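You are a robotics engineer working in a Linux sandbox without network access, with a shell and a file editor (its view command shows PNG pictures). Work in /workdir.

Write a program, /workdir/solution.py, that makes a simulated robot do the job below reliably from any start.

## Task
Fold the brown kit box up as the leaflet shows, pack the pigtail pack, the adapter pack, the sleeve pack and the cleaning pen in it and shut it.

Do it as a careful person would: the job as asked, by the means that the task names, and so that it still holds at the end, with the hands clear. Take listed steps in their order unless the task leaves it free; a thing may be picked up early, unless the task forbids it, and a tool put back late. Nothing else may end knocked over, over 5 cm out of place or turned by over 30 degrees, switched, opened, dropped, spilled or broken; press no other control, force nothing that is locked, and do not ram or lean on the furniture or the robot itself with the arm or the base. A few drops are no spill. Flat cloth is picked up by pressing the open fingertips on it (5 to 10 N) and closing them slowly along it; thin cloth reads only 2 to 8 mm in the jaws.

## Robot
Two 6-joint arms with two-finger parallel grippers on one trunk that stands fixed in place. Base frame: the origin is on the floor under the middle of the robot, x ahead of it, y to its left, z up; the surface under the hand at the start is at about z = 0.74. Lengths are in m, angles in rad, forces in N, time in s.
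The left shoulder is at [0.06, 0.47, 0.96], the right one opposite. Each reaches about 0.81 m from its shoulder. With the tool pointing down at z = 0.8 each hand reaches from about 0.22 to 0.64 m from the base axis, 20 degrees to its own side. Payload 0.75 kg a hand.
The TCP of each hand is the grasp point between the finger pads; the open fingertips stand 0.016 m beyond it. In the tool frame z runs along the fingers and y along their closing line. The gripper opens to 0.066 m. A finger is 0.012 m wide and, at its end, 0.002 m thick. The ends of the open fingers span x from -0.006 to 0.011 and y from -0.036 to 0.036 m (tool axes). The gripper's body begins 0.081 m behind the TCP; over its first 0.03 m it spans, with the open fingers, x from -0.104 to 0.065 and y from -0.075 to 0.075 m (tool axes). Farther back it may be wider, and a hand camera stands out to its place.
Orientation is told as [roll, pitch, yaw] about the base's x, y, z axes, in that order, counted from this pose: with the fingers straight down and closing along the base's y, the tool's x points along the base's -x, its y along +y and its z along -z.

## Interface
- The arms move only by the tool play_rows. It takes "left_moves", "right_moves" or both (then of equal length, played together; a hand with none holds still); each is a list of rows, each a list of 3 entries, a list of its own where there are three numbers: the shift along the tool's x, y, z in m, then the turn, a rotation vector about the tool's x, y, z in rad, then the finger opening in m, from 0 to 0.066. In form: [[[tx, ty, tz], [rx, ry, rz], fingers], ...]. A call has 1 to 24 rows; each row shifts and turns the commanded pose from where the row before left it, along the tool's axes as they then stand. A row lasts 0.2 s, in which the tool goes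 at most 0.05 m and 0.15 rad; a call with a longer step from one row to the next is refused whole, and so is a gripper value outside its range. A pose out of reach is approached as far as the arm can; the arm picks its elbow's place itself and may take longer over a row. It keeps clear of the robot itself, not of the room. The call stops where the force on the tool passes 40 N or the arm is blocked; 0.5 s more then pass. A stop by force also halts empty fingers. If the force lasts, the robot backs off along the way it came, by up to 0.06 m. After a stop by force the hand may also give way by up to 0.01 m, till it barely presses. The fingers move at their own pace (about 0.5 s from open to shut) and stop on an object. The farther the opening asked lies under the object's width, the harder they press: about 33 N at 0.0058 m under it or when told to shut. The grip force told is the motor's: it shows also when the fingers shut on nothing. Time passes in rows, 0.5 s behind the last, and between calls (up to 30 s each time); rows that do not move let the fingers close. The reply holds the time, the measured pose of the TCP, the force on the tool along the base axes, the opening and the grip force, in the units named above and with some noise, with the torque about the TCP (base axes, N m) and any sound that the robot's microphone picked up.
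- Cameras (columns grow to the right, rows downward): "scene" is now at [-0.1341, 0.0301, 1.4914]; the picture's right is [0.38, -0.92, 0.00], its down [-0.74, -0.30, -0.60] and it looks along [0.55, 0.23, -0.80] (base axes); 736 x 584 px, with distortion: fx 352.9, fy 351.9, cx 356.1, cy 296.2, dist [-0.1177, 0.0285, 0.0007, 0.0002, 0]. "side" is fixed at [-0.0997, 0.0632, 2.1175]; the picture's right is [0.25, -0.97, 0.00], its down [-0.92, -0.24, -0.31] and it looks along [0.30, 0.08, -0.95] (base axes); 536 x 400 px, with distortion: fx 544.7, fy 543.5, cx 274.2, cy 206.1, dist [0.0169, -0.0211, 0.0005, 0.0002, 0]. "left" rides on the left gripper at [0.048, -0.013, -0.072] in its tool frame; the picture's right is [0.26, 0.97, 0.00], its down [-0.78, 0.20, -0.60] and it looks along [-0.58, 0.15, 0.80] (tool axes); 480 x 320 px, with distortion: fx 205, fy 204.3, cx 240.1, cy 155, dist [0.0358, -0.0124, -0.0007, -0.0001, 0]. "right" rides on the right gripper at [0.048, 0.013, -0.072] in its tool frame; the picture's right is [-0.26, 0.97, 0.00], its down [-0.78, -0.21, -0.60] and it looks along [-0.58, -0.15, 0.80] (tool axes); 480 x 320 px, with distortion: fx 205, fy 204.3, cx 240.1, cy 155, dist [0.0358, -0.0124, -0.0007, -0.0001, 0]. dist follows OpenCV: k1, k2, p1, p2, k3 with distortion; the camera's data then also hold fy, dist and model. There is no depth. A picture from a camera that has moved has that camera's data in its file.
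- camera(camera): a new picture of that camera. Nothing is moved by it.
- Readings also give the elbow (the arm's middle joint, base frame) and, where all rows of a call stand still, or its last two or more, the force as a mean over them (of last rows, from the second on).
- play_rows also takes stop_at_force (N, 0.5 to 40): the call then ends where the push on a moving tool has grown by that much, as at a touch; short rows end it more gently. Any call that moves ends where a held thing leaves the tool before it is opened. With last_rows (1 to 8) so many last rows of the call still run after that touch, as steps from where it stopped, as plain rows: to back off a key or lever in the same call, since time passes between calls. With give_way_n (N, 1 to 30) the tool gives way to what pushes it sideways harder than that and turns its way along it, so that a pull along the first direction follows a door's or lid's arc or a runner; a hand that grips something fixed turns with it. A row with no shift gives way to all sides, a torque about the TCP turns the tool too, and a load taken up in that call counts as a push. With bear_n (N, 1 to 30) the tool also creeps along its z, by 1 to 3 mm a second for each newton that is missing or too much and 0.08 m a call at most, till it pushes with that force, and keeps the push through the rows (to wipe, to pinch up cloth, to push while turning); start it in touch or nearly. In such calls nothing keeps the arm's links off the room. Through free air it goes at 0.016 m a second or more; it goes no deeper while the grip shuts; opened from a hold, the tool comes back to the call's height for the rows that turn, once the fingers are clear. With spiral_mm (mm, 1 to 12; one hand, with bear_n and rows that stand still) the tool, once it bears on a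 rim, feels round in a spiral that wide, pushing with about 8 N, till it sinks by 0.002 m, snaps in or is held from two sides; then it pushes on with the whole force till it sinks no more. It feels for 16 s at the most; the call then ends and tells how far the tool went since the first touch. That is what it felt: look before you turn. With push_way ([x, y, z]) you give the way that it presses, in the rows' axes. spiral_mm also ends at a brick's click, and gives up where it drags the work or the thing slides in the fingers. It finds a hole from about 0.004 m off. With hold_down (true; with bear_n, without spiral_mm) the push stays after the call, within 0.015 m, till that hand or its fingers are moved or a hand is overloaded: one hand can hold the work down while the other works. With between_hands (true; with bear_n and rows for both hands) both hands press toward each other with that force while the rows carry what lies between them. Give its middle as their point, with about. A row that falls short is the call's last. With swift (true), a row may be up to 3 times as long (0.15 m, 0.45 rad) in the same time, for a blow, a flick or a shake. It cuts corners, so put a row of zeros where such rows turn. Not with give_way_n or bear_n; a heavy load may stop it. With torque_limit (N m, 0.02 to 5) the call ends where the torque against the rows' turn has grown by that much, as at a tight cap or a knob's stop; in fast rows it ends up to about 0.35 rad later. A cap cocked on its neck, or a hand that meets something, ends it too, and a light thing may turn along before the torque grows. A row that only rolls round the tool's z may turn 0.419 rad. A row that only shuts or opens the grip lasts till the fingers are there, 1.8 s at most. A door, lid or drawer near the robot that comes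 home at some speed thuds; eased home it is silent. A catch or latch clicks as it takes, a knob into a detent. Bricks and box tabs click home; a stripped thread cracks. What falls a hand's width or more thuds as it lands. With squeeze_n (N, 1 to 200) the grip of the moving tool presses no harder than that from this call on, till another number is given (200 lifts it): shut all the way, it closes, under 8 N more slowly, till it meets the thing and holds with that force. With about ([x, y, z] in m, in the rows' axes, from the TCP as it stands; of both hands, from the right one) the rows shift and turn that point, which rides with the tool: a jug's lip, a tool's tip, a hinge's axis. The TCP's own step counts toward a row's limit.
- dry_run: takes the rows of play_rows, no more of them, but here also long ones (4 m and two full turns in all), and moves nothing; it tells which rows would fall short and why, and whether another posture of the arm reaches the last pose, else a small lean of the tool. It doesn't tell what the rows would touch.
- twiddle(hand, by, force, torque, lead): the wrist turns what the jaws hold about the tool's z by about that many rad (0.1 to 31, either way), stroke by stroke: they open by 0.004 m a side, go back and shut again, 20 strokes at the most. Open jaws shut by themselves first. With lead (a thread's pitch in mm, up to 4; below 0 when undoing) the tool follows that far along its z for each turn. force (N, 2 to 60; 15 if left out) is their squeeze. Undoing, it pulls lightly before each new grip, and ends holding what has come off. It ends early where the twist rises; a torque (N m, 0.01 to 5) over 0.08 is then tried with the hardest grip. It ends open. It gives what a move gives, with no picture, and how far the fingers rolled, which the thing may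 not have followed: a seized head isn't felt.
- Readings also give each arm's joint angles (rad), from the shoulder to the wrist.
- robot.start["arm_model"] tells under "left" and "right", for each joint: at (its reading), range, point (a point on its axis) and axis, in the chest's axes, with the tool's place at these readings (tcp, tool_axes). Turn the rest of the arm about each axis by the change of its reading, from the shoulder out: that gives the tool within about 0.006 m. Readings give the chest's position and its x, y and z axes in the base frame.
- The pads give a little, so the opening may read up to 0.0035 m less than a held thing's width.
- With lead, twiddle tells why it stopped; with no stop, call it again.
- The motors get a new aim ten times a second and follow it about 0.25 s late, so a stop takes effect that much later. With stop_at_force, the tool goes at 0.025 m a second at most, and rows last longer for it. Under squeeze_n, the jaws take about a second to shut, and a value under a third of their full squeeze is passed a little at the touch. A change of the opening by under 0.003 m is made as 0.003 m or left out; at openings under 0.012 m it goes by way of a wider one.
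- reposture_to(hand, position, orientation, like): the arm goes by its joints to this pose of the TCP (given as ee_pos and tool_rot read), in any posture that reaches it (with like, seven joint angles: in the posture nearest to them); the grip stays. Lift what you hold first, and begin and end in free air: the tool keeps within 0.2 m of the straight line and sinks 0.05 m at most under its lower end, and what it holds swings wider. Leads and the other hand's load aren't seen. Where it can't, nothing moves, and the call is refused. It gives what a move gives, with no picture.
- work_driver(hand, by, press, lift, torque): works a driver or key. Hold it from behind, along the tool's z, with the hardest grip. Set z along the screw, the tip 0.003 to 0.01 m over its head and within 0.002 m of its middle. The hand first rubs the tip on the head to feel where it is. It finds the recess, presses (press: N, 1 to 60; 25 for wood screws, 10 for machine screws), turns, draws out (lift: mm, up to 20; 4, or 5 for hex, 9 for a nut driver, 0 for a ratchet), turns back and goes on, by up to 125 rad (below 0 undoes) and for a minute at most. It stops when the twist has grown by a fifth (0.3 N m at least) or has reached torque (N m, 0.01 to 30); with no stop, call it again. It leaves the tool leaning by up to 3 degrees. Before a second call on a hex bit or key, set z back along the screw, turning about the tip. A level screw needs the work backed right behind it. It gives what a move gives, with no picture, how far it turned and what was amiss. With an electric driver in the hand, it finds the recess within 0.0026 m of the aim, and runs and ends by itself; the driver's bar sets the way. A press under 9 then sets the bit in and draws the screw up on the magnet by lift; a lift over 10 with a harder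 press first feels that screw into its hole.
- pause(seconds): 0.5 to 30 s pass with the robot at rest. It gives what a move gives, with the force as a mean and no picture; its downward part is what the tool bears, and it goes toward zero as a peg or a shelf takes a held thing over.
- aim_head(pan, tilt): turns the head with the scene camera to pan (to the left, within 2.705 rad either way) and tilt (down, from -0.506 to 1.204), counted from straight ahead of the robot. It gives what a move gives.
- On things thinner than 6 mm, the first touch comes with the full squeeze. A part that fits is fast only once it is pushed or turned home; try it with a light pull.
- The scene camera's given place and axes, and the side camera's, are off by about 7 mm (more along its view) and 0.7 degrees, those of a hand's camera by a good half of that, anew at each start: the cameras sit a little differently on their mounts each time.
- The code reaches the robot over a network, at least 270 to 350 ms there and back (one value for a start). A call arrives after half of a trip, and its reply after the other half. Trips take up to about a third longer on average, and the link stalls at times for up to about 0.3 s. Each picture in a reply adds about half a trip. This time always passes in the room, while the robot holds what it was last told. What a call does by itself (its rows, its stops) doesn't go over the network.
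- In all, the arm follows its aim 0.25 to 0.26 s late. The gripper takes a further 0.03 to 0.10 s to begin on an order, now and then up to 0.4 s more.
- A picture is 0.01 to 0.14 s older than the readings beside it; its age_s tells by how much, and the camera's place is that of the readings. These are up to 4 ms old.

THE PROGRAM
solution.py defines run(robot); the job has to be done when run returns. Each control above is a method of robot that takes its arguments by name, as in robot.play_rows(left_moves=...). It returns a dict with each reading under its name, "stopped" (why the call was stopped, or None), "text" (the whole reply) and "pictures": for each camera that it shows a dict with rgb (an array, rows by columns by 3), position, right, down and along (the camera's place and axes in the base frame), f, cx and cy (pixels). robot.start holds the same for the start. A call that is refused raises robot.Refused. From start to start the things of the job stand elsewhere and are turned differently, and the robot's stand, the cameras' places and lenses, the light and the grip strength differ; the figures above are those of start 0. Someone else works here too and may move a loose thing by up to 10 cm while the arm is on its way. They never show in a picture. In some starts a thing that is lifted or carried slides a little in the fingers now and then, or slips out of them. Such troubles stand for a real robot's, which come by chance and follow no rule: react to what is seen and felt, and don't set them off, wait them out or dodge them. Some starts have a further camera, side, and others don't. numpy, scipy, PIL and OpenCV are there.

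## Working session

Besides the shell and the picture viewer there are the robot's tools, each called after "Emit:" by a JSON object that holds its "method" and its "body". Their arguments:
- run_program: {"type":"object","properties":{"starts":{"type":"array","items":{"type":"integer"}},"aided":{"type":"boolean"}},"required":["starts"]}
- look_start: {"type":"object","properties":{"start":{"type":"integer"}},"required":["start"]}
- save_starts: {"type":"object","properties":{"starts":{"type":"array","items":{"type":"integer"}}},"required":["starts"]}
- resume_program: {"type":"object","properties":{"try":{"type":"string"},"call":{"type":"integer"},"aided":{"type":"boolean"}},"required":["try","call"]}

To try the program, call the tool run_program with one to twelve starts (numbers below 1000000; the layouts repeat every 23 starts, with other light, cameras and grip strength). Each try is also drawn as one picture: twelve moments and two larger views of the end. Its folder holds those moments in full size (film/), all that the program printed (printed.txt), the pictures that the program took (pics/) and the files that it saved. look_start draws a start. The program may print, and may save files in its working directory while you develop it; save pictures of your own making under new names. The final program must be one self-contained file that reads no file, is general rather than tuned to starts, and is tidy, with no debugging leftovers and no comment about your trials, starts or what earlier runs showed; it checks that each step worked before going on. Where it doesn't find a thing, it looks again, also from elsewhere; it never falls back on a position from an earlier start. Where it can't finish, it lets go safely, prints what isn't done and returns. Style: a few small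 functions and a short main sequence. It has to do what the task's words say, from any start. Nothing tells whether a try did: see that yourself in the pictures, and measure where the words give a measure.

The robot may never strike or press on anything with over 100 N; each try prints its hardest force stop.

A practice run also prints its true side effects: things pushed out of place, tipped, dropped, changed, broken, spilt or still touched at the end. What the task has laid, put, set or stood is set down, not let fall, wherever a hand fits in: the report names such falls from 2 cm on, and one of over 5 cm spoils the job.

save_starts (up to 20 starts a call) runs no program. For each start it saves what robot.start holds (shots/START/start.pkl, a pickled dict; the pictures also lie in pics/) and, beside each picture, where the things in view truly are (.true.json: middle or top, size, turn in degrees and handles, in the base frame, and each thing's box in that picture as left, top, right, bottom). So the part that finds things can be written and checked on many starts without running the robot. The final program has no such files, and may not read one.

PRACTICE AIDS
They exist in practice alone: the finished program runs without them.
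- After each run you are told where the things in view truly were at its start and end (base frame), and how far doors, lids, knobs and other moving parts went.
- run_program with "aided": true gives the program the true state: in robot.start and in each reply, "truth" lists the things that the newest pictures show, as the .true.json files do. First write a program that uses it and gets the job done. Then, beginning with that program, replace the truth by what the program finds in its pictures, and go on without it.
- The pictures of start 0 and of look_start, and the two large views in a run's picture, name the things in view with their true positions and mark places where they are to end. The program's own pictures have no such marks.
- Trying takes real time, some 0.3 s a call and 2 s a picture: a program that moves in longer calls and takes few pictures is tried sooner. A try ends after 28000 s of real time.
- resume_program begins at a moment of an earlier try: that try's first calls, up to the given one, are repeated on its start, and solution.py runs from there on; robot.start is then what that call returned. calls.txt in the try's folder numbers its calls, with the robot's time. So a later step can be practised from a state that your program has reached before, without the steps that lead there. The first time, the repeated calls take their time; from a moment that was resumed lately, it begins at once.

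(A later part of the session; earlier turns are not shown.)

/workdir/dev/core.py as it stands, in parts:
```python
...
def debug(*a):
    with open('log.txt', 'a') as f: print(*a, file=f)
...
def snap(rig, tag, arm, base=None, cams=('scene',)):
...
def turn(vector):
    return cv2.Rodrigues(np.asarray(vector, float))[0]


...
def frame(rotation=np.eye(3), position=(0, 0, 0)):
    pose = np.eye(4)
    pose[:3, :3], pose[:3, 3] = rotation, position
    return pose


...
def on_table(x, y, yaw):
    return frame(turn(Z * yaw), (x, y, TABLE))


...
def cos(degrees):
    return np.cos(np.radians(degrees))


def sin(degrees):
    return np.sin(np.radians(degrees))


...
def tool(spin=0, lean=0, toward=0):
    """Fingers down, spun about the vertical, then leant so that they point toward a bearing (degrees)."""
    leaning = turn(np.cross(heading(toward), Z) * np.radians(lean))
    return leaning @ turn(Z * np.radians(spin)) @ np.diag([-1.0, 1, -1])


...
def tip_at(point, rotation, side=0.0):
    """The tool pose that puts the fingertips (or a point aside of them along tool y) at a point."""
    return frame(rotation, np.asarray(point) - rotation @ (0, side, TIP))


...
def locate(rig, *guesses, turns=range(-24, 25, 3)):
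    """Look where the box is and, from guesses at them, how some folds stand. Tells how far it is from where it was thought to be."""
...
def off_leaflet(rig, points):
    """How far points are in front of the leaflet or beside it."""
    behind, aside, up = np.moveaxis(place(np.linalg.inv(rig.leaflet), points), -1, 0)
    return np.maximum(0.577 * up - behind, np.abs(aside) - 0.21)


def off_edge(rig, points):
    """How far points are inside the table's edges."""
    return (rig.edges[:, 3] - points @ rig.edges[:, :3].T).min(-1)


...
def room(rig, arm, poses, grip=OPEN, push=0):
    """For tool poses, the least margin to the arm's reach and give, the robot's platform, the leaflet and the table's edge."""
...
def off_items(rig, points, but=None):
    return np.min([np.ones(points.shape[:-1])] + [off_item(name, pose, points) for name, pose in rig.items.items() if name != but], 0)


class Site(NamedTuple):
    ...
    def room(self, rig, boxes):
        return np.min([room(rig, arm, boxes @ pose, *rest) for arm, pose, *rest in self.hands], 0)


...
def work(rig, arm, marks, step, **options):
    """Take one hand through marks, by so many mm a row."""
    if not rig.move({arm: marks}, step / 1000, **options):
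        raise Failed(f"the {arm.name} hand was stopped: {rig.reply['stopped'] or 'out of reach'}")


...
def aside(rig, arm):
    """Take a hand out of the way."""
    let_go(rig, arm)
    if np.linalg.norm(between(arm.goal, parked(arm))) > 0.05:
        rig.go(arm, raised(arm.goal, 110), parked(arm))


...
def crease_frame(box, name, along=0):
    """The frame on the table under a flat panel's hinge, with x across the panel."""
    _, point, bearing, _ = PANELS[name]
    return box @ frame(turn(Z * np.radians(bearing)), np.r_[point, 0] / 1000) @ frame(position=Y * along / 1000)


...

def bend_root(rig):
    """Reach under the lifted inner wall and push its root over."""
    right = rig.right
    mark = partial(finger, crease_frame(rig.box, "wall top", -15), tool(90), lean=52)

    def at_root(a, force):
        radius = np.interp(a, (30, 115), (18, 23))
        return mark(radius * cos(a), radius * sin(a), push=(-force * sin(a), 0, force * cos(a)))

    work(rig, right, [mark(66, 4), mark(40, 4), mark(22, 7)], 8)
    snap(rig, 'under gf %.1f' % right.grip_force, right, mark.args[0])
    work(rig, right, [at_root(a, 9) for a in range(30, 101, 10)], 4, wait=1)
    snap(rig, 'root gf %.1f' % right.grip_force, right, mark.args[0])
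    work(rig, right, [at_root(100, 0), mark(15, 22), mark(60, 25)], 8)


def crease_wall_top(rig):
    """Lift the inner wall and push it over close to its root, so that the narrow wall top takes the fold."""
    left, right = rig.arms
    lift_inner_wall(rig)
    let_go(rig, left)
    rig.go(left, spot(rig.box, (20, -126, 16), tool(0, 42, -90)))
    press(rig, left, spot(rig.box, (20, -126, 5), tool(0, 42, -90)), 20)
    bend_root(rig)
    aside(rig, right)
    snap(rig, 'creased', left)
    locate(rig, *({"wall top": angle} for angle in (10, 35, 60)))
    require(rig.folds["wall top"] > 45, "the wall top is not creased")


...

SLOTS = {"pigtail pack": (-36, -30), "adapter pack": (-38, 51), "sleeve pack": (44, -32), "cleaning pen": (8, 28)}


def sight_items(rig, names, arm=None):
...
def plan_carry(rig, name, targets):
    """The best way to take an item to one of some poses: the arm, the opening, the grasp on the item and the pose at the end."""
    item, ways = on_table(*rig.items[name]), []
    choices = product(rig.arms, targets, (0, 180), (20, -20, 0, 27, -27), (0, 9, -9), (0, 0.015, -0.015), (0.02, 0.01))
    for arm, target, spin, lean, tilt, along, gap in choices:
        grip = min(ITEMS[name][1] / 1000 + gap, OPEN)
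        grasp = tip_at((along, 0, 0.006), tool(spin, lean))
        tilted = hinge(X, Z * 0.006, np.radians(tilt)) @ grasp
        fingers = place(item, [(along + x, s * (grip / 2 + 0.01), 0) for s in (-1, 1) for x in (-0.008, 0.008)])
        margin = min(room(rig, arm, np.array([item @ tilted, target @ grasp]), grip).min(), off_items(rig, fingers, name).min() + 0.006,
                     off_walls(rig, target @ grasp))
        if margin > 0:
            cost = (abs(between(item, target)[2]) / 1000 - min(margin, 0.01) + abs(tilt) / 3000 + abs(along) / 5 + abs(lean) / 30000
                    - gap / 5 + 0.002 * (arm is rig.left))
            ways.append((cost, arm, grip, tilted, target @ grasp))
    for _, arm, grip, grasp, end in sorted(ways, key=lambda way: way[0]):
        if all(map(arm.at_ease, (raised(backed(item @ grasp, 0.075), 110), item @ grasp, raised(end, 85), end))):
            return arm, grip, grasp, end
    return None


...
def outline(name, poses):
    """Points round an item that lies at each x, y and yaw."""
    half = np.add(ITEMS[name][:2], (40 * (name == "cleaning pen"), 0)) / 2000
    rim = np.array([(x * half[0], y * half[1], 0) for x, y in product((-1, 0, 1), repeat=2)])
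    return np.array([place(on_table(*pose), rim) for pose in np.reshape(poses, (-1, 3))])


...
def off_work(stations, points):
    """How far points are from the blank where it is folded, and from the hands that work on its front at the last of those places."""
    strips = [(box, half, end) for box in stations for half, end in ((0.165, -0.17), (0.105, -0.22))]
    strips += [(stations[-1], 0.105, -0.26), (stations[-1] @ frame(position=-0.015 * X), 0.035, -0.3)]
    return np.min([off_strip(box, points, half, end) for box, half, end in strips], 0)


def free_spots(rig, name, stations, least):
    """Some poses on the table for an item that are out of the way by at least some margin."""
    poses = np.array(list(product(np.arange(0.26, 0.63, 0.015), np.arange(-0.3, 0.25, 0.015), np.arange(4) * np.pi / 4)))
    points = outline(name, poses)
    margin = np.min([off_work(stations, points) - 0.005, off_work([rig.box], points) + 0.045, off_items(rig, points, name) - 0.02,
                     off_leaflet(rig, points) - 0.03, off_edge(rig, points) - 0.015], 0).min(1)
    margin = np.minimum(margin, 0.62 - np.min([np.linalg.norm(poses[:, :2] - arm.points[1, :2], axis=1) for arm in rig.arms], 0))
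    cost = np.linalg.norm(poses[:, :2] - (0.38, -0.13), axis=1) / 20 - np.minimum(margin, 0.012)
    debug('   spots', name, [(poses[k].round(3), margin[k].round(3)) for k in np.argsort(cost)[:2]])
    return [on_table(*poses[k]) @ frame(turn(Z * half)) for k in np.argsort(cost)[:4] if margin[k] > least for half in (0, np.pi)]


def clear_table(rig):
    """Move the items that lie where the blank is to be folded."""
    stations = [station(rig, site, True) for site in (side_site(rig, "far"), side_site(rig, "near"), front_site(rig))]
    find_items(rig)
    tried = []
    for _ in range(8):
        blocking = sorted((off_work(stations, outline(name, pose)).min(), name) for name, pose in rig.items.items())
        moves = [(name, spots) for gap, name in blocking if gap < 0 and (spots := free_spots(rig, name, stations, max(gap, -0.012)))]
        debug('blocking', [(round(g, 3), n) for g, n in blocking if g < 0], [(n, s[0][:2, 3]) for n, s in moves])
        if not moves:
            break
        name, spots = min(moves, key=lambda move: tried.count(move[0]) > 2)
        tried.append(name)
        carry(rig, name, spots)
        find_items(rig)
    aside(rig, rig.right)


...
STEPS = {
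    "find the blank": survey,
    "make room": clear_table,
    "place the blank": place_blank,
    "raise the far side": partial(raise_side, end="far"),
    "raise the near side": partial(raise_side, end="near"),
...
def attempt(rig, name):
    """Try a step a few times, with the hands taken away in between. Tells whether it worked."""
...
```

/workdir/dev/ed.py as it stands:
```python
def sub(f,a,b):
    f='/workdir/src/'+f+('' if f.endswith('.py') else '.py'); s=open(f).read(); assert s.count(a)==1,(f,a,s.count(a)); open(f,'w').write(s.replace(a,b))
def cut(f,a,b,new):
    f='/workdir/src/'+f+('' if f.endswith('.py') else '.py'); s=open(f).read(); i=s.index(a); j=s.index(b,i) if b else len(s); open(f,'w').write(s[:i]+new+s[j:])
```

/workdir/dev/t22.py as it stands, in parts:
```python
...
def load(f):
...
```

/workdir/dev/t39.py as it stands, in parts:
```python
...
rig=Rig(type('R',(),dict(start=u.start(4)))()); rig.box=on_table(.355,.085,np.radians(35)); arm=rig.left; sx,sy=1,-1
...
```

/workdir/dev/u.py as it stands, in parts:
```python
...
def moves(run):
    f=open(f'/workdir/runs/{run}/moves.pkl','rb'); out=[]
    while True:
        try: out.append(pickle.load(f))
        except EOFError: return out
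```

```bash
cd /workdir; cat mk.py; ls -t dev/e*.py | head -3; cat $(ls -t dev/e[0-9]*.py | head -1); cat src/05_debug.py
```

```text
#!/usr/bin/env python3
"""mk.py [first [final [run]]]: a development build of solution.py that runs these steps, from the run's saved state; mk.py final: the clean build;
mk.py dev/eN.py run step: an experiment from a saved state"""
import sys,glob,base64,zlib,pickle,re
a=sys.argv[1:]
def records(f):
    out=[]; f=open(f,'rb')
    try:
        while 1: out.append(pickle.load(f))
    except EOFError: return out
def blob(runs,step): return '\nBLOB=%r\n'%','.join(one(*(r.split(':')+[step])[:2]) for r in runs.split(','))
def one(run,step):
    d=glob.glob('/workdir/runs/%s*'%run)[0]
    if step[0].isdigit():
        saved=[pickle.load(open(f,'rb')) for f in glob.glob(d+'/*.pkl') if not f.endswith(('moves.pkl','looks.pkl','survey.pkl'))]
        m=[m for m in records(d+'/moves.pkl') if m['t']<=float(step)+.05][-1]; t=m['t']
        saved=sorted((r for r in saved if r['rest']['reply']['time_s']<=t),key=lambda r:r['rest']['reply']['time_s'])
        r=saved[-1] if saved else pickle.loads(zlib.decompress(base64.b64decode(re.search(r"BLOB='(.*)'",open(d+'/solution.py').read()).group(1).split(',')[int(__import__('os').environ.get('K',0))])))
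        r['rest'].update(m.get('rest') or dict(box=m['box'],folds=records(d+'/looks.pkl')[-1]['folds'])); r['rest']['reply']['time_s']=t
        for arm in r['arms']:
            s=m['arms'][arm['name']]; arm.update({k:v for k,v in s.items() if k!='pose'})
            if 'bend' not in s: arm['width']=arm['grip']=float(re.search(arm['name']+'_grip_width: (.*)',m['text']).group(1))
    else: r=pickle.load(open(f'{d}/{step}.pkl','rb'))
    r['rest']['heard']=''; t=r['rest']['reply']['time_s']; r['rest']['reply']['pictures']={}
    print(d.split('/')[-1],[l.strip() for l in open(d+'/calls.txt') if ' %s s'%t in l][:2])
    return base64.b64encode(zlib.compress(pickle.dumps(r))).decode()
if a[:1]==['final']:
    s=''.join(open(f).read() for f in sorted(glob.glob('/workdir/src/[1-8]*.py')))
    s=re.sub(r'(?m)^( *)return snap\(.*\n',r'\1return\n',s)
    s=re.sub(r'(?m)^ *(snap|debug|keep|log|log_look|things|save_rig)\(.*\n','',s)
else:
    s=''.join(open(f).read() for f in sorted(glob.glob('/workdir/src/[0-8]*.py')))
    open('/workdir/dev/core.py','w').write(s)
    if a and a[0].endswith('.py'):
        s+=blob(a[1],a[2])+open('/workdir/dev/h.py').read()+open(a[0]).read()
    else:
        s+='\nFIRST,FINAL=%r,%r\n'%((a+['survey'])[0],a[1] if len(a)>1 else 'shut')+(blob(a[2],(a+[a[0]])[3]) if len(a)>2 else '')+open('/workdir/dev/go.py').read()
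open('/workdir/solution.py','w').write(s); compile(s,'s','exec')
dev/e10.py
dev/edges.py
dev/ed.py
def trial(rig,L,R):
    def pen(tag):
        r=rig.robot.camera(camera='right'); rig.robot.camera(camera='scene')
        debug(tag,[(t['name'][:3],np.round(t['centre'],3),t['yaw'],t['tilt']) for t in r.get('truth') or [] if 'pen' in t['name']],fingertips(R.pose),R.width)
    pen('down')
    set_grip(rig,R,26); pen('open')
    rig.go(R,backed(R.goal,0.025),step=0.02); pen('backed')
    rig.go(R,raised(R.goal,90),step=0.02); pen('up')
import pickle, os, time
import numpy as np
np.set_printoptions(suppress=True, linewidth=220, precision=4)
AIDED = [False]; TRUTH = {}
def debug(*a):
    with open('log.txt', 'a') as f: print(*a, file=f)
def plain(o):
    if isinstance(o, (list, tuple)): return [plain(i) for i in o]
    if isinstance(o, dict): return {k: plain(v) for k, v in o.items()}
    if type(o).__name__ == 'View': return dict(view=1, rgb=o.rgb, pose=o.pose, arm=o.arm.name if o.arm else None, q=o.q, f=o.focus[0], fy=o.focus[1], cx=o.centre[0], cy=o.centre[1], dist=o.dist)
    if type(o).__name__ == 'Arm': return dict(o.__dict__)
    return o
def keep(name, o): pickle.dump(plain(o), open(name + '.pkl', 'wb'))
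SHORT = {'left side':'Ls','right side':'Rs','left front ear':'LFe','right front ear':'RFe','left back ear':'LBe','right back ear':'RBe','front wall':'FW','wall top':'WT','inner wall':'IW','back wall':'BW','lid':'Lid','left lid wing':'Lw','right lid wing':'Rw','lid flap':'Fl'}
LAST = {}
def truth_line(truth):
    """the box and the folds that changed since they were last told"""
    out = []
    for t in truth or []:
        n = t['name'].replace('brown kit box', '').strip()
        if n == '': out.insert(0, '[%.3f %.3f %d%s]' % (*t['centre'][:2], t['yaw'], ' tilt %d' % t['tilt'] if t['tilt'] else ''))
        elif n in SHORT and (abs(t['now'] - LAST.get(n, 0)) > 2.5 or AIDED[0] and SHORT[n] in ('FW', 'WT', 'IW')): out.append('%s=%.0f' % (SHORT[n], t['now'])); LAST[n] = t['now']
    return ' '.join(out)
def truth_box(rig): return truth_line(rig.seen.get('truth'))
def tips(arm, base): return [(place(np.linalg.inv(base) @ arm.pose, (0, s * arm.width / 2, TIP)) * 1000).round().astype(int) for s in ((-1, 1) if arm.width > .003 else (0,))]
def snap(rig, tag, arm, base=None, cams=('scene',)):
    T = {}
    if rig.robot.start.get('truth') and AIDED[0]:
        for c in cams + (arm.name,):
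            r = rig.robot.camera(camera=c); rig.heard += r['text']
            if 'heard' in r['text']: debug('   camera', r['text'][-60:])
            for t in r.get('truth') or []: T[t['name']] = t
    base = rig.box if base is None else base
    debug('%4.0f' % rig.reply['time_s'], tag, truth_line(list(T.values())), *tips(arm, base), 'F', (base[:3, :3].T @ arm.force).round().astype(int), 'w%.1f' % (arm.width * 1000), (rig.reply['stopped'] or '')[:80], *[l for l in rig.reply['text'].split('\n') if 'sound' in l or 'heard' in l or 'reach' in l])
def things(rig):
    inv = np.linalg.inv(rig.box)
    debug([(t['name'][:3], (1000 * place(inv, t['centre'])).round().tolist(), t['yaw'], t['tilt']) for t in rig.robot.camera(camera='scene').get('truth') or [] if 'box' not in t['name']])
def save_rig(rig, name='rig'):
    pickle.dump(dict(arms=[dict(a.__dict__) for a in rig.arms], rest={k: v for k, v in rig.__dict__.items() if k not in ('robot', 'arms', 'left', 'right', 'seen', 'site', 'holder')}), open(name + '.pkl', 'wb'))
    debug('saved', name, 'at time', getattr(rig, 'reply', {}).get('time_s'))
def load_rig(robot, blob):
    import base64, zlib
    d = min((pickle.loads(zlib.decompress(base64.b64decode(b))) for b in blob.split(',')), key=lambda d: sum(np.abs(np.array(robot.start[a['name'] + '_joint angles'])[JOINTS] - a['q']).sum() for a in d['arms']))
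    rig = Rig.__new__(Rig); rig.robot = robot; rig.site = rig.holder = None; rig.__dict__.update(d['rest']); rig.folds = {'back wall': 0, 'lid': 0, **rig.folds}
    rig.arms = [Arm.__new__(Arm) for _ in range(2)]
    for a, s in zip(rig.arms, d['arms']): a.kept_off = 0; a.lead = np.zeros(6); a.bias = np.zeros(6); a.__dict__.update(s)
    rig.left, rig.right = rig.arms
    return rig
def log(rig, rows, options):
    if rig.reply['stopped'] or 'reach' in rig.reply['text']: debug('   STOP', rig.reply['time_s'], rig.reply['stopped'], *[l for l in rig.reply['text'].split('\n') if 'reach' in l])
    with open('moves.pkl', 'ab') as f:
        pickle.dump(dict(box=rig.box, t=rig.reply['time_s'], stopped=rig.reply['stopped'], text=rig.reply['text'], options=options, n={k: len(v) for k, v in rows.items()}, arms={a.name: dict(q=a.q, bias=a.bias, aim=a.aim, slack=a.slack, push=a.push, command=a.command, force=a.force, pose=a.pose, bend=a.bend, grip=a.grip, width=a.width) for a in rig.arms}, rest=dict(box=rig.box, folds=rig.folds, items=rig.items, packed=rig.packed)), f)
def log_look(rig, reply, view):
    rig.seen = reply
    with open('looks.pkl', 'ab') as f:
        pickle.dump(dict(t=getattr(rig, 'reply', {}).get('time_s'), key=int(view.rgb.sum()), box=rig.box, folds=dict(rig.folds), truth=reply.get('truth'), arm=view.arm.name if view.arm else None, pose=view.pose, leaflet=rig.leaflet), f)
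```

```bash
cd /workdir; cat dev/h.py; cat dev/go.py; python3 - <<'E'
import pickle
for run,lo,hi in (('132_start441',852,866),('132_start223',670,684),('132_start236',726,740)):
    f=open('/workdir/runs/%s/moves.pkl'%run,'rb')
    try:
        while 1:
            m=pickle.load(f)
            if lo<m['t']<hi: print(run,m['t'],m['n'],m['arms']['left']['push'].round(0))
    except EOFError: pass
E
```

```text
def run(robot):
    import traceback
    rig=load_rig(robot,BLOB)
    AIDED[0]=True
    try: trial(rig,*rig.arms)
    except (Failed, robot.Refused) as e: debug('FAILED',e, traceback.format_exc()[-500:]); print('FAILED',e)
KEYS = 'survey clear_table place far_side near_side fold_ears crease lock_front pack fold_flap far_wing near_wing lift_lid shut'.split()
def run(robot):
    import traceback
    rig = load_rig(robot, BLOB) if 'BLOB' in globals() else Rig(robot)
    try:
        for key, name in list(zip(KEYS, STEPS))[KEYS.index(FIRST):KEYS.index(FINAL) + 1]:
            debug('=====', key); save_rig(rig, key); AIDED[0] = key in ('crease', 'lock_front')
            if not attempt(rig, name): return print('NOT DONE', key)
        save_rig(rig, 'end'); print('done')
    except Exception:
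        debug(traceback.format_exc()); print(traceback.format_exc()[-600:])
132_start441 854.5 {'left_moves': 11} [0. 0. 0.]
132_start441 856.2 {'left_moves': 4} [0. 0. 0.]
132_start441 858.7 {'left_moves': 8} [  0.   0. -10.]
132_start441 860.4 {'left_moves': 4} [  0.   0. -22.]
132_start441 863.4 {'right_moves': 11} [  0.   0. -22.]
132_start223 672.5 {'left_moves': 9} [0. 0. 0.]
132_start223 674.2 {'left_moves': 4} [0. 0. 0.]
132_start223 676.7 {'left_moves': 8} [  0.   0. -10.]
132_start223 678.3 {'left_moves': 4} [  0.   0. -19.]
132_start223 681.4 {'right_moves': 11} [  0.   0. -19.]
132_start236 729.3 {'left_moves': 11} [0. 0. 0.]
132_start236 731.0 {'left_moves': 4} [0. 0. 0.]
132_start236 733.5 {'left_moves': 8} [  0.   0. -10.]
132_start236 735.3 {'left_moves': 4} [  0.   0. -19.]
132_start236 738.5 {'right_moves': 11} [  0.   0. -19.]
```

```bash
cd /workdir; cat > dev/e11.py <<'E'
def trial(rig,L,R):
    right=R
    mark = partial(finger, crease_frame(rig.box, "wall top", -15), tool(90), lean=52)
    def at_root(a, force):
        radius = np.interp(a, (30, 100), (15, 22))
        return mark(radius * cos(a), radius * sin(a), push=(-force * np.interp(a, (40, 80), (0, 1)), 0, force * cos(a)))
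    work(rig, right, [mark(66, 4), mark(40, 4), mark(22, 6), mark(15, 5)], 8)
    snap(rig, 'under gf %.1f' % right.grip_force, right, mark.args[0])
    for part in ((30,40),(50,60),(70,80),(90,100)):
        work(rig, right, [at_root(a, 9) for a in part], 4, wait=1)
        snap(rig, 'root %d gf %.1f' % (part[-1],right.grip_force), right, mark.args[0])
    work(rig, right, [at_root(100, 0), mark(15, 22), mark(60, 25)], 8)
    snap(rig, 'creased', L)
E
./mk.py dev/e11.py 132_start441:860.4,132_start223:678.3,132_start236:735.3 0; grep -n "860.4 s\|678.3 s\|735.3 s" runs/132_start{441,223,236}/calls.txt
```

```text
132_start441 ['397 860.4 s play_rows']
132_start223 ['339 678.3 s play_rows']
132_start236 ['352 735.3 s play_rows']
runs/132_start441/calls.txt:397:397 860.4 s play_rows
runs/132_start223/calls.txt:339:339 678.3 s play_rows
runs/132_start236/calls.txt:352:352 735.3 s play_rows
```

Emit:
{"method": "resume_program", "body": {"try": "132_start441", "call": 397, "aided": true}}

```text
start 441: the program ran to its end; ended at 880 s after 18 calls; force stops 2, the hardest at 40 N; side effects: kit box front is still touched; picture: runs/134_start441/film.png
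truly, at the start (base frame, m): brown kit box middle [0.272, 0.097, 0.741], turned 32.0 degrees; pigtail pack middle [0.601, 0.156, 0.75], turned 158.0 degrees; brown kit box inside top [0.271, 0.099, 0.743], turned 32.0 degrees; adapter pack middle [0.544, -0.006, 0.751], turned 178.0 degrees; sleeve pack middle [0.568, -0.161, 0.749], turned 116.0 degrees; cleaning pen middle [0.45, -0.175, 0.749], turned -73.0 degrees; brown kit box right side middle [0.372, 0.16, 0.741], turned to 0.0 degrees (shut 90.0, open 0.0); brown kit box right front ear middle [0.434, 0.06, 0.741], turned to -0.0 degrees (shut 90.0, open 0.0); brown kit box front wall middle [0.335, -0.003, 0.741], turned to -0.0 degrees (shut 90.0, open 0.0); brown kit box right back ear middle [0.309, 0.259, 0.741], turned to 0.0 degrees (shut 90.0, open 0.0); brown kit box back wall middle [0.209, 0.197, 0.741], turned to -0.0 degrees (shut 90.0, open 0.0); brown kit box inner wall middle [0.366, -0.053, 0.741], turned to -0.0 degrees (shut 90.0, open 0.0); brown kit box wall top middle [0.35, -0.028, 0.741], turned to -0.0 degrees (shut 90.0, open 0.0); brown kit box left front ear middle [0.234, -0.065, 0.741], turned to -0.0 degrees (shut 90.0, open 0.0); brown kit box left side middle [0.172, 0.034, 0.741], turned to 0.0 degrees (shut 90.0, open 0.0); leaflet middle [0.424, 0.419, 0.873], turned -36.0 degrees
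truly, at the end (base frame, m): brown kit box middle [0.37, -0.011, 0.742], turned 22.0 degrees; pigtail pack middle [0.601, 0.156, 0.75], turned 158.0 degrees; brown kit box inside top [0.369, -0.01, 0.743], turned 22.0 degrees; adapter pack middle [0.518, 0.11, 0.751], turned 177.0 degrees; sleeve pack middle [0.59, -0.168, 0.749], turned 2.0 degrees; cleaning pen middle [0.536, -0.263, 0.749], turned -136.0 degrees; brown kit box front wall middle [0.415, -0.121, 0.741], turned to -0.0 degrees (shut 90.0, open 0.0); brown kit box wall top middle [0.426, -0.148, 0.742], turned to 10.2 degrees (shut 90.0, open 0.0); brown kit box inner wall middle [0.431, -0.159, 0.768], turned to 61.7 degrees (shut 90.0, open 0.0); brown kit box right front ear middle [0.478, -0.075, 0.776], turned to 65.8 degrees (shut 90.0, open 0.0); brown kit box left front ear middle [0.339, -0.133, 0.775], turned to 63.5 degrees (shut 90.0, open 0.0); brown kit box right side middle [0.463, 0.027, 0.767], turned to 70.2 degrees (shut 90.0, open 0.0); brown kit box left side middle [0.278, -0.049, 0.767], turned to 71.5 degrees (shut 90.0, open 0.0); brown kit box right back ear middle [0.404, 0.099, 0.776], turned to 89.1 degrees (shut 90.0, open 0.0); brown kit box left back ear middle [0.269, 0.045, 0.776], turned to 86.2 degrees (shut 90.0, open 0.0); brown kit box back wall middle [0.325, 0.098, 0.742], turned to -0.0 degrees (shut 90.0, open 0.0)
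truly, parts that move: brown kit box right side turns from 90 (shut) to 0 (open) degrees: 0 at the start, 0 to 135 on the way, 70.2 at the end; brown kit box right front ear turns from 90 (shut) to 0 (open) degrees: -0 at the start, -1.3 to 128.3 on the way, 65.8 at the end; brown kit box front wall turns from 90 (shut) to 0 (open) degrees: -0 at the start, -0.5 to 0.2 on the way, -0 at the end; brown kit box right back ear turns from 90 (shut) to 0 (open) degrees: 0 at the start, -1.3 to 170.6 on the way, 89.1 at the end; brown kit box back wall turns from 90 (shut) to 0 (open) degrees: -0 at the start, -0.1 to 0.1 on the way, -0 at the end; brown kit box inner wall turns from 90 (shut) to 0 (open) degrees: -0 at the start, -0 to 109.4 on the way, 61.7 at the end; brown kit box wall top turns from 90 (shut) to 0 (open) degrees: -0 at the start, -0.2 to 24.4 on the way, 10.2 at the end; brown kit box left front ear turns from 90 (shut) to 0 (open) degrees: -0 at the start, -5.4 to 123.3 on the way, 63.5 at the end
```

```bash
cd /workdir; d=$(ls -td runs/*/ | head -1); echo $d; cat $d/log.txt
```

```text
runs/134_start441/
 864 under gf 0.1 [0.370 -0.013 23] FW=-0 IW=30 WT=6 RFe=65 LFe=63 Rs=70 Ls=72 RBe=89 LBe=86 [13  1  4] [-21   1  48] F [ 1  7 -4] w55.5 
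 867 root 40 gf 2.7 [0.370 -0.013 23] IW=45 FW=-0 WT=15 [12  2 13] [-22   2  58] F [  3   8 -11] w56.1 
 869 root 60 gf 2.8 [0.370 -0.012 23] FW=-0 IW=64 WT=22 [ 5  0 20] [-29   0  65] F [  6  10 -10] w56.4 
 872 root 80 gf 1.9 [0.370 -0.012 23] FW=-0 IW=108 WT=24 LFe=66 [-19  -6  27] [-53  -9  71] F [ 8  8 -4] w56.1 
 874 root 100 gf 0.6 [0.370 -0.011 22] FW=-0 IW=109 WT=23 [-20  -6  27] [-53  -7  71] F [11  4  2] w55.5 
 878 creased [0.370 -0.011 22] FW=-0 WT=10 IW=62 LFe=64 [  17 -120    3] F [  2 -10  27] w0.0 
```

```bash
cd /workdir; cat > dev/e11.py <<'E'
def trial(rig,L,R):
    right=R
    mark = partial(finger, crease_frame(rig.box, "wall top", -15), tool(90), lean=52)
    work(rig, right, [mark(66, 4), mark(40, 4), mark(22, 5), mark(13, 4)], 8)
    snap(rig, 'under gf %.1f' % right.grip_force, right, mark.args[0])
    for x,z,fx,fz in ((10,7,0,5),(6,8,-4,5),(2,9,-8,3),(-2,11,-10,1),(-4,21,-9,-1)):
        work(rig, right, [mark(x,z,push=(fx,0,fz))], 4, wait=1)
        snap(rig, 'root %d %d gf %.1f' % (x,z,right.grip_force), right, mark.args[0])
    work(rig, right, [mark(-4,22), mark(15, 22), mark(60, 25)], 8)
    snap(rig, 'creased', L)
E
./mk.py dev/e11.py 132_start441:860.4,132_start223:678.3,132_start236:735.3 0
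```

```text
132_start441 ['397 860.4 s play_rows']
132_start223 ['339 678.3 s play_rows']
132_start236 ['352 735.3 s play_rows']
```

Emit:
{"method": "resume_program", "body": {"try": "132_start441", "call": 397, "aided": true}}

```text
start 441: the program ran to its end; ended at 882 s after 21 calls; force stops 0; side effects: kit box front is still touched; picture: runs/135_start441/film.png
truly, at the start (base frame, m): brown kit box middle [0.272, 0.097, 0.741], turned 32.0 degrees; pigtail pack middle [0.601, 0.156, 0.75], turned 158.0 degrees; brown kit box inside top [0.271, 0.099, 0.743], turned 32.0 degrees; adapter pack middle [0.544, -0.006, 0.751], turned 178.0 degrees; sleeve pack middle [0.568, -0.161, 0.749], turned 116.0 degrees; cleaning pen middle [0.45, -0.175, 0.749], turned -73.0 degrees; brown kit box right side middle [0.372, 0.16, 0.741], turned to 0.0 degrees (shut 90.0, open 0.0); brown kit box right front ear middle [0.434, 0.06, 0.741], turned to -0.0 degrees (shut 90.0, open 0.0); brown kit box front wall middle [0.335, -0.003, 0.741], turned to -0.0 degrees (shut 90.0, open 0.0); brown kit box right back ear middle [0.309, 0.259, 0.741], turned to 0.0 degrees (shut 90.0, open 0.0); brown kit box back wall middle [0.209, 0.197, 0.741], turned to -0.0 degrees (shut 90.0, open 0.0); brown kit box inner wall middle [0.366, -0.053, 0.741], turned to -0.0 degrees (shut 90.0, open 0.0); brown kit box wall top middle [0.35, -0.028, 0.741], turned to -0.0 degrees (shut 90.0, open 0.0); brown kit box left front ear middle [0.234, -0.065, 0.741], turned to -0.0 degrees (shut 90.0, open 0.0); brown kit box left side middle [0.172, 0.034, 0.741], turned to 0.0 degrees (shut 90.0, open 0.0); leaflet middle [0.424, 0.419, 0.873], turned -36.0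 degrees
truly, at the end (base frame, m): brown kit box middle [0.371, -0.009, 0.742], turned 22.0 degrees; pigtail pack middle [0.601, 0.156, 0.75], turned 158.0 degrees; brown kit box inside top [0.37, -0.008, 0.743], turned 22.0 degrees; adapter pack middle [0.518, 0.11, 0.751], turned 177.0 degrees; sleeve pack middle [0.59, -0.168, 0.749], turned 2.0 degrees; cleaning pen middle [0.536, -0.263, 0.749], turned -136.0 degrees; brown kit box front wall middle [0.414, -0.119, 0.741], turned to -0.0 degrees (shut 90.0, open 0.0); brown kit box wall top middle [0.425, -0.147, 0.743], turned to 32.8 degrees (shut 90.0, open 0.0); brown kit box inner wall middle [0.429, -0.158, 0.77], turned to 36.4 degrees (shut 90.0, open 0.0); brown kit box right front ear middle [0.478, -0.075, 0.776], turned to 65.8 degrees (shut 90.0, open 0.0); brown kit box left front ear middle [0.338, -0.131, 0.775], turned to 63.5 degrees (shut 90.0, open 0.0); brown kit box right side middle [0.464, 0.028, 0.767], turned to 69.7 degrees (shut 90.0, open 0.0); brown kit box left side middle [0.277, -0.046, 0.767], turned to 71.0 degrees (shut 90.0, open 0.0); brown kit box right back ear middle [0.406, 0.1, 0.777], turned to 89.1 degrees (shut 90.0, open 0.0); brown kit box left back ear middle [0.27, 0.048, 0.776], turned to 86.2 degrees (shut 90.0, open 0.0); brown kit box back wall middle [0.327, 0.101, 0.742], turned to -0.0 degrees (shut 90.0, open 0.0)
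truly, parts that move: brown kit box right side turns from 90 (shut) to 0 (open) degrees: 0 at the start, 0 to 70.2 on the way, 69.7 at the end; brown kit box right front ear turns from 90 (shut) to 0 (open) degrees: -0 at the start, -0 to 67.6 on the way, 65.8 at the end; brown kit box front wall turns from 90 (shut) to 0 (open) degrees: -0 at the start, -0.1 to -0 on the way, -0 at the end; brown kit box right back ear turns from 90 (shut) to 0 (open) degrees: 0 at the start, 0 to 89.1 on the way, 89.1 at the end; brown kit box back wall turns from 90 (shut) to 0 (open) degrees: -0 at the start, -0 to -0 on the way, -0 at the end; brown kit box inner wall turns from 90 (shut) to 0 (open) degrees: -0 at the start, -0 to 72.3 on the way, 36.4 at the end; brown kit box wall top turns from 90 (shut) to 0 (open) degrees: -0 at the start, -0 to 62.3 on the way, 32.8 at the end; brown kit box left front ear turns from 90 (shut) to 0 (open) degrees: -0 at the start, -0 to 67.6 on the way, 63.5 at the end
```

```bash
cd /workdir; d=$(ls -td runs/*/ | head -1); echo $d; cat $d/log.txt
```

```text
runs/135_start441/
 864 under gf 0.2 [0.370 -0.013 23] FW=-0 IW=30 WT=6 RFe=65 LFe=63 Rs=70 Ls=72 RBe=89 LBe=86 [13  2  3] [-22   2  47] F [ 2  7 -4] w55.5 
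 866 root 10 7 gf 2.1 [0.370 -0.013 23] IW=36 FW=-0 WT=12 [11  1  6] [-23   1  51] F [  1   1 -10] w56.1 
 869 root 6 8 gf 3.5 [0.370 -0.012 23] IW=50 FW=-0 WT=18 [ 7  0 10] [-27   0  55] F [  7   8 -11] w56.7 
 871 root 2 9 gf 4.9 [0.371 -0.010 22] IW=62 FW=-0 WT=24 [ 2 -1 11] [-32  -1  57] F [14 11 -8] w56.7 
 874 root -2 11 gf 3.0 [0.371 -0.009 22] FW=-0 IW=70 WT=59 LFe=68 [-11  -1  16] [-45  -3  61] F [13  7 -4] w56.4 
 876 root -4 21 gf 1.1 [0.371 -0.009 22] FW=-0 IW=67 WT=62 [-18  -3  24] [-51  -4  68] F [10  8 -4] w55.8 
 881 creased [0.371 -0.009 22] FW=-0 WT=33 IW=36 LFe=64 [  17 -119    3] F [ 1 -3 29] w0.0 
```

```bash
cd /workdir; cat > dev/e11.py <<'E'
def trial(rig,L,R):
    right=R
    mark = partial(finger, crease_frame(rig.box, "wall top", -15), tool(90), lean=52)
    work(rig, right, [mark(66, 4), mark(40, 4), mark(22, 5), mark(13, 4)], 8)
    snap(rig, 'under gf %.1f' % right.grip_force, right, mark.args[0])
    work(rig, right, [mark(x,z,push=(fx,0,fz)) for x,z,fx,fz in ((10,7,0,5),(6,8,-4,4),(2,8,-8,2),(-2,9,-10,-1))], 4, wait=1)
    snap(rig, 'root gf %.1f' % (right.grip_force), right, mark.args[0])
    work(rig, right, [mark(-4,20,push=(-9,0,-1))], 4, wait=1)
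    snap(rig, 'root gf %.1f' % (right.grip_force), right, mark.args[0])
    work(rig, right, [mark(-4,22), mark(15, 22), mark(60, 25)], 8)
    snap(rig, 'creased', L)
E
./mk.py dev/e11.py 132_start441:860.4,132_start223:678.3,132_start236:735.3 0
```

```text
132_start441 ['397 860.4 s play_rows']
132_start223 ['339 678.3 s play_rows']
132_start236 ['352 735.3 s play_rows']
```

Emit:
{"method": "resume_program", "body": {"try": "132_start441", "call": 397, "aided": true}}

```text
start 441: the program ran to its end; ended at 876 s after 12 calls; force stops 0; side effects: kit box front is still touched; picture: runs/136_start441/film.png
truly, at the start (base frame, m): brown kit box middle [0.272, 0.097, 0.741], turned 32.0 degrees; pigtail pack middle [0.601, 0.156, 0.75], turned 158.0 degrees; brown kit box inside top [0.271, 0.099, 0.743], turned 32.0 degrees; adapter pack middle [0.544, -0.006, 0.751], turned 178.0 degrees; sleeve pack middle [0.568, -0.161, 0.749], turned 116.0 degrees; cleaning pen middle [0.45, -0.175, 0.749], turned -73.0 degrees; brown kit box right side middle [0.372, 0.16, 0.741], turned to 0.0 degrees (shut 90.0, open 0.0); brown kit box right front ear middle [0.434, 0.06, 0.741], turned to -0.0 degrees (shut 90.0, open 0.0); brown kit box front wall middle [0.335, -0.003, 0.741], turned to -0.0 degrees (shut 90.0, open 0.0); brown kit box right back ear middle [0.309, 0.259, 0.741], turned to 0.0 degrees (shut 90.0, open 0.0); brown kit box back wall middle [0.209, 0.197, 0.741], turned to -0.0 degrees (shut 90.0, open 0.0); brown kit box inner wall middle [0.366, -0.053, 0.741], turned to -0.0 degrees (shut 90.0, open 0.0); brown kit box wall top middle [0.35, -0.028, 0.741], turned to -0.0 degrees (shut 90.0, open 0.0); brown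 kit box left front ear middle [0.234, -0.065, 0.741], turned to -0.0 degrees (shut 90.0, open 0.0); brown kit box left side middle [0.172, 0.034, 0.741], turned to 0.0 degrees (shut 90.0, open 0.0); leaflet middle [0.424, 0.419, 0.873], turned -36.0 degrees
truly, at the end (base frame, m): brown kit box middle [0.371, -0.009, 0.742], turned 22.0 degrees; pigtail pack middle [0.601, 0.156, 0.75], turned 158.0 degrees; brown kit box inside top [0.37, -0.007, 0.743], turned 22.0 degrees; adapter pack middle [0.518, 0.11, 0.751], turned 177.0 degrees; sleeve pack middle [0.59, -0.168, 0.749], turned 2.0 degrees; cleaning pen middle [0.536, -0.263, 0.749], turned -136.0 degrees; brown kit box front wall middle [0.414, -0.119, 0.741], turned to -0.1 degrees (shut 90.0, open 0.0); brown kit box wall top middle [0.425, -0.146, 0.743], turned to 30.7 degrees (shut 90.0, open 0.0); brown kit box inner wall middle [0.43, -0.159, 0.769], turned to 34.6 degrees (shut 90.0, open 0.0); brown kit box right front ear middle [0.478, -0.075, 0.776], turned to 65.8 degrees (shut 90.0, open 0.0); brown kit box left front ear middle [0.338, -0.131, 0.775], turned to 63.5 degrees (shut 90.0, open 0.0); brown kit box right side middle [0.465, 0.028, 0.767], turned to 70.0 degrees (shut 90.0, open 0.0); brown kit box left side middle [0.278, -0.046, 0.767], turned to 71.3 degrees (shut 90.0, open 0.0); brown kit box right back ear middle [0.406, 0.1, 0.776], turned to 89.1 degrees (shut 90.0, open 0.0); brown kit box left back ear middle [0.271, 0.048, 0.776], turned to 86.2 degrees (shut 90.0, open 0.0); brown kit box back wall middle [0.328, 0.101, 0.742], turned to -0.0 degrees (shut 90.0, open 0.0)
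truly, parts that move: brown kit box right side turns from 90 (shut) to 0 (open) degrees: 0 at the start, 0 to 70.2 on the way, 70 at the end; brown kit box right front ear turns from 90 (shut) to 0 (open) degrees: -0 at the start, -0 to 67.5 on the way, 65.8 at the end; brown kit box front wall turns from 90 (shut) to 0 (open) degrees: -0 at the start, -0.1 to -0 on the way, -0.1 at the end; brown kit box right back ear turns from 90 (shut) to 0 (open) degrees: 0 at the start, 0 to 89.1 on the way, 89.1 at the end; brown kit box back wall turns from 90 (shut) to 0 (open) degrees: -0 at the start, -0 to -0 on the way, -0 at the end; brown kit box inner wall turns from 90 (shut) to 0 (open) degrees: -0 at the start, -0 to 68.7 on the way, 34.6 at the end; brown kit box wall top turns from 90 (shut) to 0 (open) degrees: -0 at the start, -0 to 61.7 on the way, 30.7 at the end; brown kit box left front ear turns from 90 (shut) to 0 (open) degrees: -0 at the start, -0 to 67.5 on the way, 63.5 at the end
```

```bash
cd /workdir; d=$(ls -td runs/*/ | head -1); echo $d; cat $d/log.txt
```

```text
runs/136_start441/
 864 under gf 0.2 [0.370 -0.013 23] FW=-0 IW=30 WT=6 RFe=65 LFe=63 Rs=70 Ls=72 RBe=89 LBe=86 [13  2  3] [-22   2  47] F [ 2  7 -4] w55.5 
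 868 root gf 3.1 [0.371 -0.010 22] IW=57 FW=-0 WT=16 [3 0 7] [-32   0  51] F [18  3  4] w56.4 
 870 root gf 2.6 [0.371 -0.009 22] FW=-0 IW=68 WT=62 LFe=68 [-15  -4  21] [-49  -5  65] F [10  7 -4] w56.1 
 874 creased [0.371 -0.009 22] FW=-0 WT=31 IW=35 LFe=64 [  17 -119    3] F [ 3 -5 27] w0.0 
```

```bash
cd /workdir; cat > dev/e11.py <<'E'
def trial(rig,L,R):
    right=R
    mark = partial(finger, crease_frame(rig.box, "wall top", -15), tool(90), lean=52)
    work(rig, right, [mark(66, 4), mark(40, 4), mark(22, 5), mark(13, 4)], 8)
    snap(rig, 'under gf %.1f' % right.grip_force, right, mark.args[0])
    work(rig, right, [mark(x,z,push=(fx,0,fz)) for x,z,fx,fz in ((10,7,0,5),(6,9,-4,5),(2,11,-8,3),(-2,13,-10,1))], 4, wait=2)
    snap(rig, 'root gf %.1f' % (right.grip_force), right, mark.args[0])
    work(rig, right, [mark(0,11,push=(-6,0,-2))], 4, wait=1)
    snap(rig, 'back gf %.1f' % (right.grip_force), right, mark.args[0])
    work(rig, right, [mark(-3,8,push=(-8,0,-6))], 4, wait=1)
    snap(rig, 'down gf %.1f' % (right.grip_force), right, mark.args[0])
    work(rig, right, [mark(-4,22), mark(15, 22), mark(60, 25)], 8)
    snap(rig, 'creased', L)
E
./mk.py dev/e11.py 132_start441:860.4,132_start223:678.3,132_start236:735.3 0
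```

```text
132_start441 ['397 860.4 s play_rows']
132_start223 ['339 678.3 s play_rows']
132_start236 ['352 735.3 s play_rows']
```

Emit:
{"method": "resume_program", "body": {"try": "132_start441", "call": 397, "aided": true}}

```text
start 441: the program ran to its end; ended at 879 s after 15 calls; force stops 0; side effects: kit box front is still touched; picture: runs/137_start441/film.png
truly, at the start (base frame, m): brown kit box middle [0.272, 0.097, 0.741], turned 32.0 degrees; pigtail pack middle [0.601, 0.156, 0.75], turned 158.0 degrees; brown kit box inside top [0.271, 0.099, 0.743], turned 32.0 degrees; adapter pack middle [0.544, -0.006, 0.751], turned 178.0 degrees; sleeve pack middle [0.568, -0.161, 0.749], turned 116.0 degrees; cleaning pen middle [0.45, -0.175, 0.749], turned -73.0 degrees; brown kit box right side middle [0.372, 0.16, 0.741], turned to 0.0 degrees (shut 90.0, open 0.0); brown kit box right front ear middle [0.434, 0.06, 0.741], turned to -0.0 degrees (shut 90.0, open 0.0); brown kit box front wall middle [0.335, -0.003, 0.741], turned to -0.0 degrees (shut 90.0, open 0.0); brown kit box right back ear middle [0.309, 0.259, 0.741], turned to 0.0 degrees (shut 90.0, open 0.0); brown kit box back wall middle [0.209, 0.197, 0.741], turned to -0.0 degrees (shut 90.0, open 0.0); brown kit box inner wall middle [0.366, -0.053, 0.741], turned to -0.0 degrees (shut 90.0, open 0.0); brown kit box wall top middle [0.35, -0.028, 0.741], turned to -0.0 degrees (shut 90.0, open 0.0); brown kit box left front ear middle [0.234, -0.065, 0.741], turned to -0.0 degrees (shut 90.0, open 0.0); brown kit box left side middle [0.172, 0.034, 0.741], turned to 0.0 degrees (shut 90.0, open 0.0); leaflet middle [0.424, 0.419, 0.873], turned -36.0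 degrees
truly, at the end (base frame, m): brown kit box middle [0.371, -0.009, 0.742], turned 22.0 degrees; pigtail pack middle [0.601, 0.156, 0.75], turned 158.0 degrees; brown kit box inside top [0.37, -0.008, 0.743], turned 22.0 degrees; adapter pack middle [0.518, 0.11, 0.751], turned 177.0 degrees; sleeve pack middle [0.59, -0.168, 0.749], turned 2.0 degrees; cleaning pen middle [0.536, -0.263, 0.749], turned -136.0 degrees; brown kit box front wall middle [0.414, -0.119, 0.741], turned to -0.1 degrees (shut 90.0, open 0.0); brown kit box wall top middle [0.425, -0.146, 0.744], turned to 41.0 degrees (shut 90.0, open 0.0); brown kit box inner wall middle [0.429, -0.156, 0.771], turned to 31.5 degrees (shut 90.0, open 0.0); brown kit box right front ear middle [0.478, -0.075, 0.776], turned to 65.8 degrees (shut 90.0, open 0.0); brown kit box left front ear middle [0.338, -0.131, 0.775], turned to 63.5 degrees (shut 90.0, open 0.0); brown kit box right side middle [0.464, 0.027, 0.767], turned to 69.8 degrees (shut 90.0, open 0.0); brown kit box left side middle [0.278, -0.046, 0.767], turned to 71.1 degrees (shut 90.0, open 0.0); brown kit box right back ear middle [0.406, 0.1, 0.777], turned to 89.1 degrees (shut 90.0, open 0.0); brown kit box left back ear middle [0.27, 0.048, 0.776], turned to 86.2 degrees (shut 90.0, open 0.0); brown kit box back wall middle [0.327, 0.101, 0.742], turned to -0.0 degrees (shut 90.0, open 0.0)
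truly, parts that move: brown kit box right side turns from 90 (shut) to 0 (open) degrees: 0 at the start, 0 to 70.2 on the way, 69.8 at the end; brown kit box right front ear turns from 90 (shut) to 0 (open) degrees: -0 at the start, -0 to 68.1 on the way, 65.8 at the end; brown kit box front wall turns from 90 (shut) to 0 (open) degrees: -0 at the start, -0.1 to -0 on the way, -0.1 at the end; brown kit box right back ear turns from 90 (shut) to 0 (open) degrees: 0 at the start, 0 to 89.1 on the way, 89.1 at the end; brown kit box back wall turns from 90 (shut) to 0 (open) degrees: -0 at the start, -0 to -0 on the way, -0 at the end; brown kit box inner wall turns from 90 (shut) to 0 (open) degrees: -0 at the start, -0 to 58 on the way, 31.5 at the end; brown kit box wall top turns from 90 (shut) to 0 (open) degrees: -0 at the start, -0 to 73.4 on the way, 41 at the end; brown kit box left front ear turns from 90 (shut) to 0 (open) degrees: -0 at the start, -0 to 68.1 on the way, 63.5 at the end
```

```bash
cd /workdir; d=$(ls -td runs/*/ | head -1); echo $d; cat $d/log.txt
```

```text
runs/137_start441/
 864 under gf 0.2 [0.370 -0.013 23] FW=-0 IW=30 WT=6 RFe=65 LFe=63 Rs=70 Ls=72 RBe=89 LBe=86 [13  2  3] [-22   2  47] F [ 2  7 -4] w55.5 
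 868 root gf 2.8 [0.371 -0.010 22] FW=-0 IW=56 WT=72 RFe=68 LFe=68 [-13  -1  19] [-47  -3  63] F [13 10 -4] w56.4 
 870 back gf 0.0 [0.371 -0.010 22] FW=-0 IW=55 WT=73 [-13  -1  19] [-46  -2  62] F [ 8 -6 16] w54.2 
 873 down gf 0.1 [0.371 -0.010 22] FW=-0 IW=55 WT=73 [-14  -1  19] [-46  -2  61] F [15 -3 25] w53.6 
 877 creased [0.371 -0.009 22] FW=-0 WT=41 IW=32 LFe=64 [  17 -119    3] F [ 3 -6 28] w0.0 
```

```bash
cd /workdir/dev; python3 - <<'E'
from ed import *
cut('65_front','def bend_root(rig):','def crease_wall_top(rig):','''def bend_root(rig):
    """Reach under the lifted inner wall, lift it at its very root and push it over."""
    right = rig.right
    mark = partial(finger, crease_frame(rig.box, "wall top", -15), tool(90), lean=52)
    over = (10, 7, 0, 5), (6, 9, -4, 5), (2, 11, -8, 3), (-2, 13, -10, 1), (-4, 20, -9, -1)
    work(rig, right, [mark(66, 4), mark(40, 4), mark(22, 5), mark(13, 4)], 8)
    snap(rig, 'under gf %.1f' % right.grip_force, right, mark.args[0])
    work(rig, right, [mark(x, z, push=(inward, 0, upward)) for x, z, inward, upward in over], 4, wait=1)
    snap(rig, 'root gf %.1f' % right.grip_force, right, mark.args[0])
    work(rig, right, [mark(-4, 22), mark(15, 22), mark(60, 25)], 8)


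''')
cut('70_pack','def free_spots(','def clear_table(rig):','''def free_spots(rig, name, stations, least):
    """Some poses on the table for an item that a hand reaches and that are out of the way by at least some margin."""
    poses = np.array(list(product(np.arange(0.26, 0.645, 0.015), np.arange(-0.3, 0.25, 0.015), np.arange(4) * np.pi / 4)))
    points = outline(name, poses)
    margin = np.min([off_work(stations, points) - 0.005, off_work([rig.box], points) + 0.045, off_items(rig, points, name) - 0.02,
                     off_leaflet(rig, points) - 0.03, off_edge(rig, points) - 0.015], 0).min(1)
    margin = np.minimum(margin, 0.62 - np.min([np.linalg.norm(poses[:, :2] - arm.points[1, :2], axis=1) for arm in rig.arms], 0))
    cost = np.linalg.norm(poses[:, :2] - (0.38, -0.13), axis=1) / 20 - np.minimum(margin, 0.012)
    debug('   spots', name, [(poses[k].round(3), margin[k].round(3)) for k in np.argsort(cost)[:2]])
    grasps = np.array([tip_at(Z * 0.006, tool(spin, lean)) for spin in (0, 180) for lean in LEANS])
    spots = [on_table(*poses[k]) for k in np.argsort(cost)[:40] if margin[k] > least]
    reached = [spot for spot in spots if any(room(rig, arm, spot @ grasps).max() > 0 for arm in rig.arms)]
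    return [spot @ frame(turn(Z * half)) for spot in reached[:4] for half in (0, np.pi)]


''')
sub('70_pack','(0, 180), (20, -20, 0, 27, -27), (0, 9','(0, 180), LEANS, (0, 9')
sub('70_pack','"cleaning pen": (8, 28)}\n','"cleaning pen": (8, 28)}\nLEANS = (20, -20, 0, 27, -27)  # of the hand along an item that it grips\n')
E
cd ..; cat > dev/e12.py <<'E'
def trial(rig,L,R):
    bend_root(rig); aside(rig, R); snap(rig,'creased',L)
    locate(rig, *({"wall top": angle} for angle in (10, 35, 60)))
    print(attempt(rig, list(STEPS)[7]))
E
./mk.py >/dev/null; (python3 dev/fake.py 0 1 2 3 4 5 6 7 > /tmp/f1.txt &  python3 dev/fake.py 8 9 10 11 12 13 14 15 > /tmp/f2.txt & python3 dev/fake.py 16 17 18 19 20 21 22 > /tmp/f3.txt & sleep 3); ./mk.py dev/e12.py 132_start441:860.4,132_start223:678.3,132_start236:735.3 0; nproc
```

```text
132_start441 ['397 860.4 s play_rows']
132_start223 ['339 678.3 s play_rows']
132_start236 ['352 735.3 s play_rows']
2
```

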